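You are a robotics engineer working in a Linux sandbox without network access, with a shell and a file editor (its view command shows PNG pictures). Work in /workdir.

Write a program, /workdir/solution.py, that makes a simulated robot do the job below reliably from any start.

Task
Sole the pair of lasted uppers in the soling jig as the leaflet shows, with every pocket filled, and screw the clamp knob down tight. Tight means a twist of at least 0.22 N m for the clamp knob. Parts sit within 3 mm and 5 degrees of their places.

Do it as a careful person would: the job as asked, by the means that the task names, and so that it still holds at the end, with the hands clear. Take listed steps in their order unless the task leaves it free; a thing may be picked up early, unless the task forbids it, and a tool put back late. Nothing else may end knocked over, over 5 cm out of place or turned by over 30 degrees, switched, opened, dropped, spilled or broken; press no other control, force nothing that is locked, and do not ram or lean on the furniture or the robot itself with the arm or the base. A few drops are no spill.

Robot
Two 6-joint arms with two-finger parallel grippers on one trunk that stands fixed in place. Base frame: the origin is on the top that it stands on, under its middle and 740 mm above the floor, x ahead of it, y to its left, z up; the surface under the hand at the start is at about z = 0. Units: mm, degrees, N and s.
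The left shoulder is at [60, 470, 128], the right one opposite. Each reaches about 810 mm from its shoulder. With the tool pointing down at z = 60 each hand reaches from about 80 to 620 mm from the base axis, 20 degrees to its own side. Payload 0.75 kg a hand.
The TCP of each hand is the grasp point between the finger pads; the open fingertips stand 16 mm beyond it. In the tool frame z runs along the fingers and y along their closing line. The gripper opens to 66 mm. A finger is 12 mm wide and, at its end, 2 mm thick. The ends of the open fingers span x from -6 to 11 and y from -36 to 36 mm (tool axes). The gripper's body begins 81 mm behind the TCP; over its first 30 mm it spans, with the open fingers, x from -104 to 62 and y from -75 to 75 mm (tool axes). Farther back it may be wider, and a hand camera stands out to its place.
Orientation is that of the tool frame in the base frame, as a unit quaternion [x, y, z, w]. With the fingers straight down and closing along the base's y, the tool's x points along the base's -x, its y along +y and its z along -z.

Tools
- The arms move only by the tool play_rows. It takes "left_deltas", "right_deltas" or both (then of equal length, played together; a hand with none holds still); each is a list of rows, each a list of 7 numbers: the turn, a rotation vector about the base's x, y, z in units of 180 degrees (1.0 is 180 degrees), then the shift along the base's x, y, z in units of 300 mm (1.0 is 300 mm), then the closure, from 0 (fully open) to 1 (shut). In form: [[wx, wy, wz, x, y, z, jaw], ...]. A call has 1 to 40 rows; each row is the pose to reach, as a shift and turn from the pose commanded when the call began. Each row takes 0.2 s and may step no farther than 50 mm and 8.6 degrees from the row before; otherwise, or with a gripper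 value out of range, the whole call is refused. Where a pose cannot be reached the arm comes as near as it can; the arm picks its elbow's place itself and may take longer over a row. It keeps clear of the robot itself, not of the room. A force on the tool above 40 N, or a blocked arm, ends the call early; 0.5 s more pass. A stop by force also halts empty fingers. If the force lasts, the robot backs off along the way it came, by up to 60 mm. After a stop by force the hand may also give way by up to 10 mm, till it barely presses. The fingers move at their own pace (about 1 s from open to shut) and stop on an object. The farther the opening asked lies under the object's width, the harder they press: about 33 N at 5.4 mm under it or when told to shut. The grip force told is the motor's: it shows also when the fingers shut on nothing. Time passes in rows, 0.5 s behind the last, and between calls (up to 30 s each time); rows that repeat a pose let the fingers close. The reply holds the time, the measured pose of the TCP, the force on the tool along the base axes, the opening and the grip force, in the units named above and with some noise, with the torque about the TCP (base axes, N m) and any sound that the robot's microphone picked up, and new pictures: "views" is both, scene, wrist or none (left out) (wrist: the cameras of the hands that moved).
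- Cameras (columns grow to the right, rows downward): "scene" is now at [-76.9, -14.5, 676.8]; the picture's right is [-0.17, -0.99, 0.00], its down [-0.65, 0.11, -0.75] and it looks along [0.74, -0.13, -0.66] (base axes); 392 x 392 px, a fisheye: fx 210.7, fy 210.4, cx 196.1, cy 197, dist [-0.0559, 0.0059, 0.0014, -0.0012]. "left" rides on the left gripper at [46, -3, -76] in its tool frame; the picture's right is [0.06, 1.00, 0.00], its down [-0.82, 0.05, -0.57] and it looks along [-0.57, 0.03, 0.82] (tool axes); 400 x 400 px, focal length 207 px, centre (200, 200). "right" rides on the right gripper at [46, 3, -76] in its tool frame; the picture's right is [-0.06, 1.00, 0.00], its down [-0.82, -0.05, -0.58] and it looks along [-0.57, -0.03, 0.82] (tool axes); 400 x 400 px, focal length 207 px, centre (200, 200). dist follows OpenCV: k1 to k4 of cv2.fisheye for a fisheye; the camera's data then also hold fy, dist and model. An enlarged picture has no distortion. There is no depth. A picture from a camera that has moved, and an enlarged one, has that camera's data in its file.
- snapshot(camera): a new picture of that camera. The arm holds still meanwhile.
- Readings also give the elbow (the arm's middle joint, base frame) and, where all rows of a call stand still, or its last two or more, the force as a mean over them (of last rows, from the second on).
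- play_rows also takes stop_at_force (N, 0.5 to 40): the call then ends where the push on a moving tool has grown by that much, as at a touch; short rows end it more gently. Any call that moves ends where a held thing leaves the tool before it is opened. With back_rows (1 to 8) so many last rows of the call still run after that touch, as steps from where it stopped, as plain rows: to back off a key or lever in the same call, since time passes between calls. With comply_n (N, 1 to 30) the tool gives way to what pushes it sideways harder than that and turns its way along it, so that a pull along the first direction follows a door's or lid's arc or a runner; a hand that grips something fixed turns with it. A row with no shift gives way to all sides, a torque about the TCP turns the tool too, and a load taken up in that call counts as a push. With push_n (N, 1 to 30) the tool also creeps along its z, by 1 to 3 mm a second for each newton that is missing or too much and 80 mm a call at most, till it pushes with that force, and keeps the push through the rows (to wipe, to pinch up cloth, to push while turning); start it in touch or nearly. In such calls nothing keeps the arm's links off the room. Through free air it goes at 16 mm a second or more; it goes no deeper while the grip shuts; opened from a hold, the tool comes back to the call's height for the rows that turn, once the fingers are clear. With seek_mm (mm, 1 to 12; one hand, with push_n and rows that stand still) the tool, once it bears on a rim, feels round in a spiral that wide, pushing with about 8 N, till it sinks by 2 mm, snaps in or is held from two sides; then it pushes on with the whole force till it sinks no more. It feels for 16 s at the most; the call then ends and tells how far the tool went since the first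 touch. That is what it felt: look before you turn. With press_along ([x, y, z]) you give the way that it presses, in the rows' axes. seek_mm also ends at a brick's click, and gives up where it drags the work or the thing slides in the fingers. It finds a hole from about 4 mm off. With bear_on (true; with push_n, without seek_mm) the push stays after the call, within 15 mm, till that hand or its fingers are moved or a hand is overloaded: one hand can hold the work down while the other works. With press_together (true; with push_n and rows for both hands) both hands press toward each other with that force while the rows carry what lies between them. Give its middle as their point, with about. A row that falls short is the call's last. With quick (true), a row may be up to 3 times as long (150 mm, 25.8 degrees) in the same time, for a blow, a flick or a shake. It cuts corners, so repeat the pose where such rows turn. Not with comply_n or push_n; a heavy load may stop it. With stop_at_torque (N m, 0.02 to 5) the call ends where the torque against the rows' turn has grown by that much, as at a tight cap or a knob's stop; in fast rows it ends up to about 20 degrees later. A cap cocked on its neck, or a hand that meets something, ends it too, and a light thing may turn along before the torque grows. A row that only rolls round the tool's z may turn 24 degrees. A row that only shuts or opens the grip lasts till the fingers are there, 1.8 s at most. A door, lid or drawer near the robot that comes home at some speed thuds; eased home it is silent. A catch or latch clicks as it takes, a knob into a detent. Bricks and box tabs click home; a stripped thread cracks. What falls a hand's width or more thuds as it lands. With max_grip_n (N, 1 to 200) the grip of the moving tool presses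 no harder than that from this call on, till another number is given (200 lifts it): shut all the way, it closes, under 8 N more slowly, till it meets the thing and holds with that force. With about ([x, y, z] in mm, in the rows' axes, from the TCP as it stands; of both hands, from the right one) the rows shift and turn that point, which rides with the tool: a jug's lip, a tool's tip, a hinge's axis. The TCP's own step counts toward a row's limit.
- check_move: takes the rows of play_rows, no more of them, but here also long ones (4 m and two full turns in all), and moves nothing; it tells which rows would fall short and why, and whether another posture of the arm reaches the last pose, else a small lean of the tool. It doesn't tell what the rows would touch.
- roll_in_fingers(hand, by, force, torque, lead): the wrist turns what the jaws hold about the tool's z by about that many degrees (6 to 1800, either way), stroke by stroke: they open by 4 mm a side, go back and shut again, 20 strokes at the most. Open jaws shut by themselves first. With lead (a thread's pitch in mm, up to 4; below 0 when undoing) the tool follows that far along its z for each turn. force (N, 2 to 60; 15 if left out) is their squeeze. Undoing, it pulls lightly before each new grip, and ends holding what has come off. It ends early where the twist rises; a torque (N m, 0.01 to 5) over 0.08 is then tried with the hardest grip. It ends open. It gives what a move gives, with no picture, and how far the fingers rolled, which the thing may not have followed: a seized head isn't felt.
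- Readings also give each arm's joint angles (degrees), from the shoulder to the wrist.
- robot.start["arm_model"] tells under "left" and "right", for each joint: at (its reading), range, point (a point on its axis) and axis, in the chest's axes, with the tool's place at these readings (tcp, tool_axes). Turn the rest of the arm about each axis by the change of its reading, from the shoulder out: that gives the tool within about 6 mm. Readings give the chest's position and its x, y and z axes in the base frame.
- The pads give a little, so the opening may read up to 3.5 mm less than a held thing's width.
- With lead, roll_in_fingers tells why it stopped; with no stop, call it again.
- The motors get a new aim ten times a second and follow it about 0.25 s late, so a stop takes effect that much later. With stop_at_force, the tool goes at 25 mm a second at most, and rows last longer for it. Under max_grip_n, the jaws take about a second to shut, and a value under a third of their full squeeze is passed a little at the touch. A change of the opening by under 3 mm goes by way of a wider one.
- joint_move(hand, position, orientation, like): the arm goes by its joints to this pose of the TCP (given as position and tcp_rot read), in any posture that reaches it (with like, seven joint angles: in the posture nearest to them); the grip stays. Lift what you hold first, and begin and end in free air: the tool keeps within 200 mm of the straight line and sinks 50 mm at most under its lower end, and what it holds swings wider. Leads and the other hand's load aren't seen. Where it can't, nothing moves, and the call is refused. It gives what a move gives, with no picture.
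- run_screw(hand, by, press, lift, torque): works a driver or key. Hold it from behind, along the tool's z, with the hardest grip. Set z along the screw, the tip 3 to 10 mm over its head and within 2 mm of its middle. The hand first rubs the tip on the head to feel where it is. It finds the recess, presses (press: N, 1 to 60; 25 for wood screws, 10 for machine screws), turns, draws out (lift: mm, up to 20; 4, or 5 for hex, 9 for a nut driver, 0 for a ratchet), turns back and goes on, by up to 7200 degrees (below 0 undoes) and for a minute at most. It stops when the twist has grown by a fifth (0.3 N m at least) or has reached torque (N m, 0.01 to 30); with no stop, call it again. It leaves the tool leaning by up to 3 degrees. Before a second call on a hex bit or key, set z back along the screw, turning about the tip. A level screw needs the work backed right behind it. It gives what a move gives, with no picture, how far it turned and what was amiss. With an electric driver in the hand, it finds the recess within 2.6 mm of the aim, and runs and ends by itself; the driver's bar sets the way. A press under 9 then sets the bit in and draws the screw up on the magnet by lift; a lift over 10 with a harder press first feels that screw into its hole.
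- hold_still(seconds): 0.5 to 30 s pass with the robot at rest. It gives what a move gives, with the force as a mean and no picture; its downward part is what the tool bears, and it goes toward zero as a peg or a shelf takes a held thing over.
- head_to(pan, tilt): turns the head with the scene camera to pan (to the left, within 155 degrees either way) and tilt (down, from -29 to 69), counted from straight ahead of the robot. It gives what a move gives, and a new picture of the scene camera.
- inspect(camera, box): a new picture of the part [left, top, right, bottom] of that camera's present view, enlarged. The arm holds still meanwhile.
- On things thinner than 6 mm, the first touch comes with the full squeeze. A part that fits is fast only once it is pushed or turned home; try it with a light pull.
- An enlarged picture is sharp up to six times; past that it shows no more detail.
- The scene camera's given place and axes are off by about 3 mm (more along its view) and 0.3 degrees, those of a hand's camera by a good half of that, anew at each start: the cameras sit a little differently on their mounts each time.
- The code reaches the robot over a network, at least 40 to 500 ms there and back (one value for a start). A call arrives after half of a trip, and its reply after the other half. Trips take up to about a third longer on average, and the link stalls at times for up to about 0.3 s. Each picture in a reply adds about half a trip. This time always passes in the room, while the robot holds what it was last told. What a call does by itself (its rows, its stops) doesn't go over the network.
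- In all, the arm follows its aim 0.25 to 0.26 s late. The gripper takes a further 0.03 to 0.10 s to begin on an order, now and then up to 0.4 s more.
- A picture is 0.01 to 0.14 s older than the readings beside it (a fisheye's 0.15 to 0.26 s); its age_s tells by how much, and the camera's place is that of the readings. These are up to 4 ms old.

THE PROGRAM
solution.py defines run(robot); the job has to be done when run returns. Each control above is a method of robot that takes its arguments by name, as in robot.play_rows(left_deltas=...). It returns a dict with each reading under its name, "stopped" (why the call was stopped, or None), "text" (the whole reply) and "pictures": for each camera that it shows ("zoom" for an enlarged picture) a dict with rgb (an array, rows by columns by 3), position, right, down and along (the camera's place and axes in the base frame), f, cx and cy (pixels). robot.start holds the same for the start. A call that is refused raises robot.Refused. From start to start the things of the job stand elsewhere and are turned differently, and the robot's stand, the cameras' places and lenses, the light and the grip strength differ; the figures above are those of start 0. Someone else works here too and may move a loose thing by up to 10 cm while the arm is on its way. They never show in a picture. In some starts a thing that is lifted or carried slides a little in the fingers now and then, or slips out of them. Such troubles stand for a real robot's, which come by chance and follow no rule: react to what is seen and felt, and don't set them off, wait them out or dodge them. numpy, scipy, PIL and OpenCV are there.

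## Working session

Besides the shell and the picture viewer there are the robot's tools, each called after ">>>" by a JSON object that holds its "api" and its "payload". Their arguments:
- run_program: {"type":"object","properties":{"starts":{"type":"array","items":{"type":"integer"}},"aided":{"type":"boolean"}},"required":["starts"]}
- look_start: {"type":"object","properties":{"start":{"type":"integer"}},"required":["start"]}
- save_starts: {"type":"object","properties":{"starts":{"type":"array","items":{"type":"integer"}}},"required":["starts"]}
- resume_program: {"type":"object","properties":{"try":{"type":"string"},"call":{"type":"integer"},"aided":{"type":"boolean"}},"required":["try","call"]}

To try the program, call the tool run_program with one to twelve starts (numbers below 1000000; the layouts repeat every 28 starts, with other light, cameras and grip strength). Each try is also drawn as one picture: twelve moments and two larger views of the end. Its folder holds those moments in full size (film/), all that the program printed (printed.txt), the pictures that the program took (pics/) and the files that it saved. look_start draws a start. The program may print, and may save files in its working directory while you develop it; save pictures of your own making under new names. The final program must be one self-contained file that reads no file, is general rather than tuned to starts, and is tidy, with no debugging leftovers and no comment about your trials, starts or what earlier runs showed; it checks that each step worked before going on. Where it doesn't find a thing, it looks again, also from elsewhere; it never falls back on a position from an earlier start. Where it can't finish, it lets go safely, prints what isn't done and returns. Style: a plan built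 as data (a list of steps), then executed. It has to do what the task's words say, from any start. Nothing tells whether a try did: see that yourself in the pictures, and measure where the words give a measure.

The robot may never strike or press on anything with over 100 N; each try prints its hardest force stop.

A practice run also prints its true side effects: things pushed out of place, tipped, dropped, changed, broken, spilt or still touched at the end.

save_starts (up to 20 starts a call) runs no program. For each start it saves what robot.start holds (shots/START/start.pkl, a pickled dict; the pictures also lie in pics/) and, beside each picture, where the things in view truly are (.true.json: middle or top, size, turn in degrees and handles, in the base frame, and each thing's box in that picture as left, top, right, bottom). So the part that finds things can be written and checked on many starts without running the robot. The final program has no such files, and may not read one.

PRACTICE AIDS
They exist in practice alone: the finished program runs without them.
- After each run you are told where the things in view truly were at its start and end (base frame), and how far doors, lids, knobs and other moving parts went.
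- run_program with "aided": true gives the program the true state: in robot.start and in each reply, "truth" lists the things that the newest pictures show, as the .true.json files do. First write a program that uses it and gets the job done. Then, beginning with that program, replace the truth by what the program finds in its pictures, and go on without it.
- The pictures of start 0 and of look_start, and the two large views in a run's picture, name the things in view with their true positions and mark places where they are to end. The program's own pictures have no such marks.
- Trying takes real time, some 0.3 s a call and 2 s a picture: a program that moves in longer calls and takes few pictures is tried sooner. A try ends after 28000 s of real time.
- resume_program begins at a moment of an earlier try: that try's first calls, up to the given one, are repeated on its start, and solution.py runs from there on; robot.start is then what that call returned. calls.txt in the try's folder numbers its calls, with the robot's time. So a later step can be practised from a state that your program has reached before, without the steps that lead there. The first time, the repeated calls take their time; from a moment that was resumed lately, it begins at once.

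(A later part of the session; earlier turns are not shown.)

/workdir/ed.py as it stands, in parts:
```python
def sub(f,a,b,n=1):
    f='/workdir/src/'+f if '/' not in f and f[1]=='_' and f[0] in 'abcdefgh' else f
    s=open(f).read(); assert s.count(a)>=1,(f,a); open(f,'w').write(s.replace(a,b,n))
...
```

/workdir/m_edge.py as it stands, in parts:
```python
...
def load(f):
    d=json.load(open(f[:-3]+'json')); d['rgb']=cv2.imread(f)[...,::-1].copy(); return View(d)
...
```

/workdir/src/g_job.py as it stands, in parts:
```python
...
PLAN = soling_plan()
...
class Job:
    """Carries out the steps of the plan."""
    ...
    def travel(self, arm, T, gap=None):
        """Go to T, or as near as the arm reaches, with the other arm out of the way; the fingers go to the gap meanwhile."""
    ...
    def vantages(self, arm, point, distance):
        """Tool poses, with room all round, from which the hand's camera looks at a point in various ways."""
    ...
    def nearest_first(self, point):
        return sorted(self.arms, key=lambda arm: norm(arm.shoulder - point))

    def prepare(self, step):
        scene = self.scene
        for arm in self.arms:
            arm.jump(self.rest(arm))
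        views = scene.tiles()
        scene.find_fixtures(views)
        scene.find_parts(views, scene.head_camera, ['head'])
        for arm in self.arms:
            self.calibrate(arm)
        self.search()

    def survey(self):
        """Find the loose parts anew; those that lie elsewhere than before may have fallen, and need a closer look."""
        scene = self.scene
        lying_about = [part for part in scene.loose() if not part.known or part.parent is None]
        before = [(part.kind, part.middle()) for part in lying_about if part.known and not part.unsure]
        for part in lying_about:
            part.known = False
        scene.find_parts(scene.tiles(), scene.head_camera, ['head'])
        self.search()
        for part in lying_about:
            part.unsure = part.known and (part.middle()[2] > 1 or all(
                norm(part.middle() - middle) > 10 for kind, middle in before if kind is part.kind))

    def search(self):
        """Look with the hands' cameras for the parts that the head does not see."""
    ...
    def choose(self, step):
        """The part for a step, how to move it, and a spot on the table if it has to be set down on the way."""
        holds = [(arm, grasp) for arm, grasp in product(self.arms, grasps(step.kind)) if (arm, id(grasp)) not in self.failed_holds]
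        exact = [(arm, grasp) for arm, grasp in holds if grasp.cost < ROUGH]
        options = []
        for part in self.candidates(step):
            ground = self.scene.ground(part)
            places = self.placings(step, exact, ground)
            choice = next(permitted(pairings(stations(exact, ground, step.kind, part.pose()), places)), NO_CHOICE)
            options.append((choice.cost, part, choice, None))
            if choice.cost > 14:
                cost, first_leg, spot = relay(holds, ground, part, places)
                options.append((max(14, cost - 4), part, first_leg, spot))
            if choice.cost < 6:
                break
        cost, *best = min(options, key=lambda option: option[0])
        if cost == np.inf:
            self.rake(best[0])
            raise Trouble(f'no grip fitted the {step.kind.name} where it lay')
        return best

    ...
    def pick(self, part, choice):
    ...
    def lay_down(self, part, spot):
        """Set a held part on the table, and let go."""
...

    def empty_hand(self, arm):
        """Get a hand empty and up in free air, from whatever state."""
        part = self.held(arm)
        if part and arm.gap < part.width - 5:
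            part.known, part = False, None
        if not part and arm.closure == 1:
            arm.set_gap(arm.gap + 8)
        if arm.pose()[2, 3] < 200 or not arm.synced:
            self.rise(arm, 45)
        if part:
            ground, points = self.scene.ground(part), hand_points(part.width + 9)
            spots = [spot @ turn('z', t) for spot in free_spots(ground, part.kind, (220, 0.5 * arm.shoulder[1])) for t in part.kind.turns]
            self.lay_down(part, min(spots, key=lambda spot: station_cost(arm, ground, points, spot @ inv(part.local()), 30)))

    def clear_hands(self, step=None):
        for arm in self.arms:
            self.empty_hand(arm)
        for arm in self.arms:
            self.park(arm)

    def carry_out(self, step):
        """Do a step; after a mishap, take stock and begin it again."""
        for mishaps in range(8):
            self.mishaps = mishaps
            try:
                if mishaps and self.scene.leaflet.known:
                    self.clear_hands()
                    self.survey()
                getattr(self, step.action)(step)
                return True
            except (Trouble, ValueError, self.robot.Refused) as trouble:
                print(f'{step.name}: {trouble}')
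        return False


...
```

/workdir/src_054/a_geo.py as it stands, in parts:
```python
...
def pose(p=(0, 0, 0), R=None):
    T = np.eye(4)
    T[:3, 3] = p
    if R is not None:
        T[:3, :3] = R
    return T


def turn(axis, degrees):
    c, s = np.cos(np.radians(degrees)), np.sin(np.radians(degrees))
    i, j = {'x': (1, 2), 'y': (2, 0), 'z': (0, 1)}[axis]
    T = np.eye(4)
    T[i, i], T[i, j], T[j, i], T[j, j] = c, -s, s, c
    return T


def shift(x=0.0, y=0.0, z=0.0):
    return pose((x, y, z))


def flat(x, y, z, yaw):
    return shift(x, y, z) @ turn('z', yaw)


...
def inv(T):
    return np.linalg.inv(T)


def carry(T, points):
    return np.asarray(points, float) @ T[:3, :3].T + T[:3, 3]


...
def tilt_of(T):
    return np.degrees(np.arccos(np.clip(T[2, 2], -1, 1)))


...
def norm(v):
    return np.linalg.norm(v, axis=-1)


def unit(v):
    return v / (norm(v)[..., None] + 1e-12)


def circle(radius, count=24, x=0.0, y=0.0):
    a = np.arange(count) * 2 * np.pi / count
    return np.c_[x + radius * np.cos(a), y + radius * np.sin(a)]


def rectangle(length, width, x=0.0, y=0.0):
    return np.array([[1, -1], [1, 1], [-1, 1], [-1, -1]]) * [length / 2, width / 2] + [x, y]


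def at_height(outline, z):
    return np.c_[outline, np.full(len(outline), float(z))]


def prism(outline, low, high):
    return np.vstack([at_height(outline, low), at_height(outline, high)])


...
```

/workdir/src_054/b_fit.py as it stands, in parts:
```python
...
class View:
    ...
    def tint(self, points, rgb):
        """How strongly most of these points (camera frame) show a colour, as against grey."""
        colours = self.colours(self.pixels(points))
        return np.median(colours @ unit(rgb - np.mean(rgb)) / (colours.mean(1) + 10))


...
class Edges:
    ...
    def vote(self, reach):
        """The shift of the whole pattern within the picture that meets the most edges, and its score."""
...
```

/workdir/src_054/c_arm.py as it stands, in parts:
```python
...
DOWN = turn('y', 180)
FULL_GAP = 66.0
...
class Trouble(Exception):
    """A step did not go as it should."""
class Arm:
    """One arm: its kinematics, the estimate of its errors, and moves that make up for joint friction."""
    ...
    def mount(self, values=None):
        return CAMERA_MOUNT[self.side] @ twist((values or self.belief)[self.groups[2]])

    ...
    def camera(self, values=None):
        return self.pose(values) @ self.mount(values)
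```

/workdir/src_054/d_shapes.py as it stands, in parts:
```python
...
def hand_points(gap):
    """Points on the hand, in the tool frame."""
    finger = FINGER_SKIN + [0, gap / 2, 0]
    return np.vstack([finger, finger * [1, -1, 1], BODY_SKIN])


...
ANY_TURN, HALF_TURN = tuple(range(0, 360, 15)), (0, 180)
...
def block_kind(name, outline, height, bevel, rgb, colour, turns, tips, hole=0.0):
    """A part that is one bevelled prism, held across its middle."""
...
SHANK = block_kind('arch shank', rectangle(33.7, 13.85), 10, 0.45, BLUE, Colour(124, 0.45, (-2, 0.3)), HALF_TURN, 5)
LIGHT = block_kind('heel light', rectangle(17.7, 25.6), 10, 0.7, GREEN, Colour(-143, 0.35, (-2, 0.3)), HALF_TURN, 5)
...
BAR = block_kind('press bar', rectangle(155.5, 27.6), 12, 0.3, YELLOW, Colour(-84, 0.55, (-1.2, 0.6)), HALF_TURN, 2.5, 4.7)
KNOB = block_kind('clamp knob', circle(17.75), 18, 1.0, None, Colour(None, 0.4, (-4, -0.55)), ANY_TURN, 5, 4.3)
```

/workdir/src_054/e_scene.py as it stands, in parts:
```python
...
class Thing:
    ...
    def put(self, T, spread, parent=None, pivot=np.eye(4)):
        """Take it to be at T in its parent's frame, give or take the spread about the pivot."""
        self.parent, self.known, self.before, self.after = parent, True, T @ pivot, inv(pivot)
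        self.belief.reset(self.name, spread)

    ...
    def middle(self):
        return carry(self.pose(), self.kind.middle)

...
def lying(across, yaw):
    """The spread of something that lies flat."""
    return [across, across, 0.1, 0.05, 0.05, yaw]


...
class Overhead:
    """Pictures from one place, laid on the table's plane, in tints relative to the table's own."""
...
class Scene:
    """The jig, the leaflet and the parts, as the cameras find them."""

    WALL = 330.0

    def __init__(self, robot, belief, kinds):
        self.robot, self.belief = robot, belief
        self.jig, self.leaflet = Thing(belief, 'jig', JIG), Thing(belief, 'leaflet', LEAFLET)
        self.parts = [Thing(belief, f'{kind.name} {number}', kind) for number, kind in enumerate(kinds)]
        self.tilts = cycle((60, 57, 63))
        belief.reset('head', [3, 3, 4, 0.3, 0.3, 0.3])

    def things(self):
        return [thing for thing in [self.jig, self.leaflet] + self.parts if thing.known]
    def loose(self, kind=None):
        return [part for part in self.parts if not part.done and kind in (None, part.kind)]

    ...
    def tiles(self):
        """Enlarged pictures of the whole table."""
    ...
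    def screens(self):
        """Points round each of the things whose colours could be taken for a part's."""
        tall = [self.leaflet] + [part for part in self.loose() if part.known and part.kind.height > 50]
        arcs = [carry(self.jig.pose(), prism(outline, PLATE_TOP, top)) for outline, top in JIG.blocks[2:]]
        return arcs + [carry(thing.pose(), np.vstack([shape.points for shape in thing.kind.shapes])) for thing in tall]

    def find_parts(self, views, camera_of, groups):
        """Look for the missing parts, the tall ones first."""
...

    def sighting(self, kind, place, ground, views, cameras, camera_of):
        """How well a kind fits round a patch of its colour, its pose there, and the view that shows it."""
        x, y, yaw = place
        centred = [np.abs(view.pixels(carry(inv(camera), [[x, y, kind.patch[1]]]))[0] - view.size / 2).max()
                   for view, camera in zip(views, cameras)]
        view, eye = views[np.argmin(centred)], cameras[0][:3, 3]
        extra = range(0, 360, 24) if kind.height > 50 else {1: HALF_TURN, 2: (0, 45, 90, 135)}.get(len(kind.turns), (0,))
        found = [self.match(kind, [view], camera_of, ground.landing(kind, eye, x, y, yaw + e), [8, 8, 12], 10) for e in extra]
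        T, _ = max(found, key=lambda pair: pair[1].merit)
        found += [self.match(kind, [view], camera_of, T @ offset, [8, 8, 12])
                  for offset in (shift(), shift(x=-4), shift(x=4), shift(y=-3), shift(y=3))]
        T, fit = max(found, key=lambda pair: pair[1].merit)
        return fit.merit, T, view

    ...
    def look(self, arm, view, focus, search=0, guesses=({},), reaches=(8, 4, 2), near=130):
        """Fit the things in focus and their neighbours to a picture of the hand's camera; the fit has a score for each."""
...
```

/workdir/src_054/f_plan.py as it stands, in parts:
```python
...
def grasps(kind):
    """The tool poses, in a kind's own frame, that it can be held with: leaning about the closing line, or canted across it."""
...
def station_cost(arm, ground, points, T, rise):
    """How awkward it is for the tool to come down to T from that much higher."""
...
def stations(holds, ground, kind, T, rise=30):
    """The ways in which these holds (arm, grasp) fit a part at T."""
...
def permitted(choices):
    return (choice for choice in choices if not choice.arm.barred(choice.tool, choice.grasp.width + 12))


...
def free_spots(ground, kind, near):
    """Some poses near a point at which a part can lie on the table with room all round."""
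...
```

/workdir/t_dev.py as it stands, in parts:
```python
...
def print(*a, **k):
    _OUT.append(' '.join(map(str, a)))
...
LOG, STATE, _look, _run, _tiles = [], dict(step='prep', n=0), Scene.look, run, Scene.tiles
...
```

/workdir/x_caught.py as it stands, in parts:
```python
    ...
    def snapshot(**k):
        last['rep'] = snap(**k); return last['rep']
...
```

View /workdir/m103b.png

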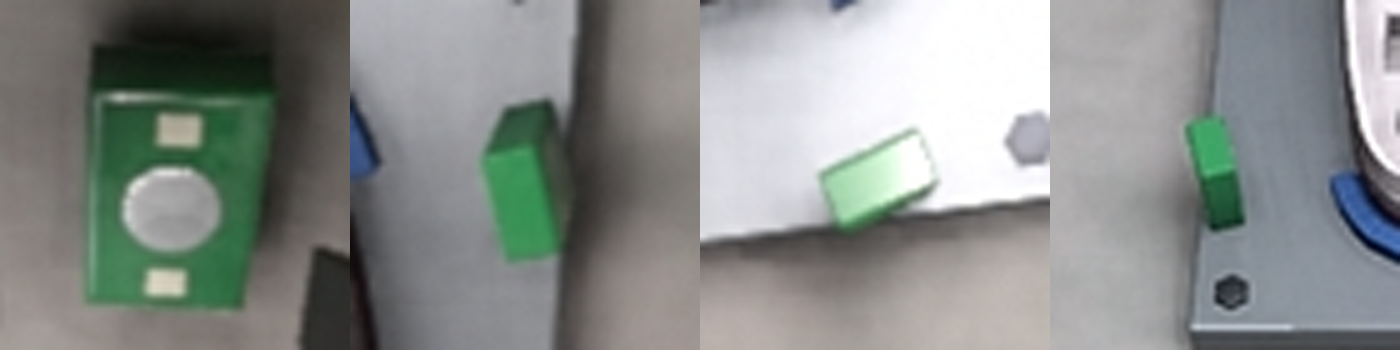

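```bash
cd /workdir && cat > _e1.py <<'EOF'
from ed import *
sub('d_shapes.py', "ANY_TURN, 5, 4.3)\n", """ANY_TURN, 5, 4.3)
ON_EDGE = {kind: block_kind(kind.name, rectangle(kind.height, kind.length), width, 0.6, kind.rgb, kind.colour, HALF_TURN, 5)
           for kind, width in ((SHANK, 13.85), (LIGHT, 17.7))}  # how these may come to stand if they fall
""")
sub('e_scene.py', '''    def sighting(self, kind,''', '''    def on_edge(self, kind, ground, views, camera_of):
        """The poses at which parts of this kind fit the pictures better standing on their edges than lying flat."""
        cameras = [camera_of(view, self.belief) for view in views]
        places = Overhead(views, cameras, self.screens()).places(kind, 4)
        rivals, standing = ([self.sighting(form, place, ground, views, cameras, camera_of) for place in places]
                            for form in (kind, ON_EDGE[kind]))
        return [T for score, T, _ in sorted(standing, key=lambda sighting: -sighting[0])
                if score > 0.7 and all(score > rival for rival, other, _ in rivals if norm((T - other)[:2, 3]) < 20)]

    def sighting(self, kind,''')
sub('e_scene.py', '''        extra = range(0, 360, 24)''', '''        if norm(eye - [x, y, 0]) > self.COARSEST * view.f:
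            return 0.0, flat(x, y, 0, yaw), view
        extra = range(0, 360, 24)''')
sub('e_scene.py', "    WALL = 330.0\n", "    WALL = 330.0\n    COARSEST = 2.8  # mm to a pixel; beyond that, parts cannot be told from other patches of colour\n")
sub('g_job.py', '''    def survey(self):
''', '''    def survey(self, wanted):
''')
sub('g_job.py', '''        scene.find_parts(scene.tiles(), scene.head_camera, ['head'])
        self.search()
        for part in lying_about:''', '''        views = scene.tiles()
        standing = scene.on_edge(wanted, scene.ground(), views, scene.head_camera) if wanted in ON_EDGE else []
        scene.find_parts(views, scene.head_camera, ['head'])
        if standing:
            self.lay_flat(wanted, standing[0])
        self.search()
        for part in lying_about:''')
sub('g_job.py', "                    self.survey()\n", "                    self.survey(step.kind)\n")
sub('g_job.py', '''    def empty_hand(self, arm):''', '''    def facing(self, kind, T, ground):
        """Look from both sides at a part on edge at T: its pose with x out of its face, or None if it lies flat after all."""
        looks, votes = [(arm, tool) for arm in self.arms for tool in self.vantages(arm, T[:3, 3], 210)], []
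        looks.sort(key=lambda look: (inv(T) @ look[1] @ look[0].mount())[0, 3])
        for arm, tool in looks[:1] + looks[-1:]:
            self.travel(arm, tool, FULL_GAP)
            view = arm.view()
            standing = self.scene.on_edge(kind, ground, [view], lambda view, values: arm.camera(values))
            for seen in [seen for seen in standing if norm((seen - T)[:2, 3]) < 25][:1]:
                slant = unit((inv(seen) @ arm.camera())[:3, 3])[0]
                seen = seen @ turn('z', 180 * (slant < 0))
                side = seen @ shift(kind.height / 2, 0, ON_EDGE[kind].height / 2) @ turn('y', 90)
                plain = view.tint(carry(inv(arm.camera()) @ side, at_height(circle(2), 0)), kind.rgb) > 0.22
                print('   side', round(slant, 2), round(view.tint(carry(inv(arm.camera()) @ side, at_height(circle(2), 0)), kind.rgb), 2), seen[:3, 3].round(1))
                votes.append((abs(slant), seen @ turn('z', 180 * plain)))
        return max(votes, key=lambda vote: vote[0])[1] if votes else None

    def tip(self, part, tipped, ground):
        """Take a part by its ends, and set it down on a free spot, tipped so."""
        holds = [(arm, grasp) for arm, grasp in product(self.arms, grasps(part.kind))
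                 if grasp.width > part.kind.length - 1 and abs(grasp.tool[2, 1]) < 0.01]
        options = []
        for choice in permitted(stations(holds, ground, part.kind, part.pose())):
            points, grip = hand_points(choice.grasp.width + 9), inv(part.pose()) @ choice.tool
            for spot, angle in product(free_spots(ground, part.kind, (220, 0.3 * choice.arm.shoulder[1])), HALF_TURN):
                T = spot @ turn('z', angle) @ tipped
                lean = tilt_of(T @ grip @ DOWN)
                options.append((choice.cost + station_cost(choice.arm, ground, points, T @ grip, 30) + (lean / 15) ** 2, choice, T))
        cost, choice, T = min(options, key=lambda option: option[0], default=(np.inf, None, None))
        if cost == np.inf:
            raise Trouble(f'no grip serves to tip the {part.kind.name} over')
        print('   tip', choice.arm.side, round(cost, 1), round(tilt_of(choice.tool @ DOWN)), T[:3, 3].round())
        self.pick(part, choice)
        self.lay_down(part, T @ turn('z', choice.turn))

    def lay_flat(self, kind, T):
        """If a part does stand on its edge at T, tip it over so that it lies face up."""
        part = min(self.scene.loose(kind), key=lambda part: norm((part.pose() - T)[:2, 3]) if part.known else 30)
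        ground = self.scene.ground(part)
        T = self.facing(kind, T, ground)
        if T is not None:
            part.put(T, lying(3, 3))
            part.kind = ON_EDGE[kind]
            try:
                self.tip(part, shift(z=kind.height / 2) @ turn('y', -68), ground)
            finally:
                part.kind, part.unsure = kind, True
            raise Trouble(f'the {kind.name} had fallen on its edge')

    def empty_hand(self, arm):''')
sub('g_job.py', '''        options = []
        for choice in permitted(stations(holds, ground, part.kind, part.pose())):''', '''        spots, options = {arm: free_spots(ground, part.kind, (220, 0.3 * arm.shoulder[1])) for arm in self.arms}, []
        for choice in permitted(stations(holds, ground, part.kind, part.pose())):''')
sub('g_job.py', "product(free_spots(ground, part.kind, (220, 0.3 * choice.arm.shoulder[1])), HALF_TURN)", "product(spots[choice.arm], HALF_TURN)")
EOF
python _e1.py
cat > x_edge.py <<'EOF'
def _run(robot):
    job = Job(robot); job.carry_out(PLAN[0]); scene = job.scene
    seed = int(robot.start['pictures']['scene']['rgb'].astype(int).sum())
    kind, sign = (LIGHT, SHANK, LIGHT)[seed % 3], (1, -1)[seed // 3 % 2]
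    part = min(scene.loose(kind), key=lambda p: abs(abs(p.middle()[1]) - 200) + abs(p.middle()[0] - 320))
    R = turn('y' if kind is LIGHT else 'x', 80 * sign)
    job.tip(part, shift(z=-carry(R, prism(kind.blocks[0][0], 0, 10))[:, 2].min()) @ R, scene.ground(part))
    print('stood', kind.name, sign, part.middle().round(), robot.clock); part.known = False
    view = Arm.view
    def saving(self):
        v = view(self); STATE['n'] += 1; cv2.imwrite(f'V{STATE["n"]:03d}.jpg', v.rgb[..., ::-1].astype(np.uint8)); return v
    Arm.view = saving
    sighting = Scene.sighting
    def logged(self, form, place, ground, views, *a):
        r = sighting(self, form, place, ground, views, *a)
        if form.name == kind.name: print('   sight', len(views), 'flat' if form is kind else 'edge', round(r[0], 2), r[1][:3, 3].round())
        return r
    Scene.sighting = logged
    for rnd in range(3):
        try:
            job.mishaps = 1; job.clear_hands(); job.survey(kind); print('survey quiet', rnd, robot.clock); break
        except Trouble as e: print('trouble', e, robot.clock)
    for p in scene.loose(kind):
        if p.known and p.unsure:
            arm = job.nearest_first(p.middle())[0]
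            job.travel(arm, next(job.vantages(arm, p.middle(), 180)), FULL_GAP)
            rep = robot.snapshot(camera=arm.side); cv2.imwrite('end.png', rep['pictures'][arm.side]['rgb'][..., ::-1])
            t = rep.get('truth') or []; t = t.get('things', t) if isinstance(t, dict) else t
            print('FINAL', p.middle().round(), [(x.get('centre'), x.get('tilt')) for x in t if kind.name in x.get('name', '')])
_dev_run = run
def run(robot):
    _dev_run(robot)
    raise RuntimeError('staged test only, not the whole job')
EOF
python mk.py t_dev.py x_edge.py; grep -h '"f"' -o runs/054_start1*/pics/00[4-9]_zoom.json >/dev/null; python - <<'EOF'
import json,glob
for k in range(4,10): print(k,min(json.load(open(f))['f'] for f in glob.glob(f'/workdir/runs/054_start1*/pics/00{k}_zoom.json')),end='; ')
EOF
sed -n 22,66p src/a_geo.py
```

```text
2207 lines
4 524.1; 5 524.1; 6 519.6; 7 519.6; 8 624.4; 9 619.9; def pose(p=(0, 0, 0), R=None):
    T = np.eye(4)
    T[:3, 3] = p
    if R is not None:
        T[:3, :3] = R
    return T


def turn(axis, degrees):
    c, s = np.cos(np.radians(degrees)), np.sin(np.radians(degrees))
    i, j = {'x': (1, 2), 'y': (2, 0), 'z': (0, 1)}[axis]
    T = np.eye(4)
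    T[i, i], T[i, j], T[j, i], T[j, j] = c, -s, s, c
    return T


def shift(x=0.0, y=0.0, z=0.0):
    return pose((x, y, z))


def flat(x, y, z, yaw):
    return shift(x, y, z) @ turn('z', yaw)


def twist(v):
    """The pose of a shift (mm) and a rotation vector (degrees)."""
    return pose(v[:3], cv2.Rodrigues(np.radians(np.asarray(v[3:6], float)))[0])


def untwist(T):
    return np.r_[T[:3, 3], Rotation.from_matrix(T[:3, :3]).as_rotvec(degrees=True)]


def inv(T):
    return np.linalg.inv(T)


def carry(T, points):
    return np.asarray(points, float) @ T[:3, :3].T + T[:3, 3]


def yaw_of(T):
    return np.degrees(np.arctan2(T[1, 0], T[0, 0]))
```

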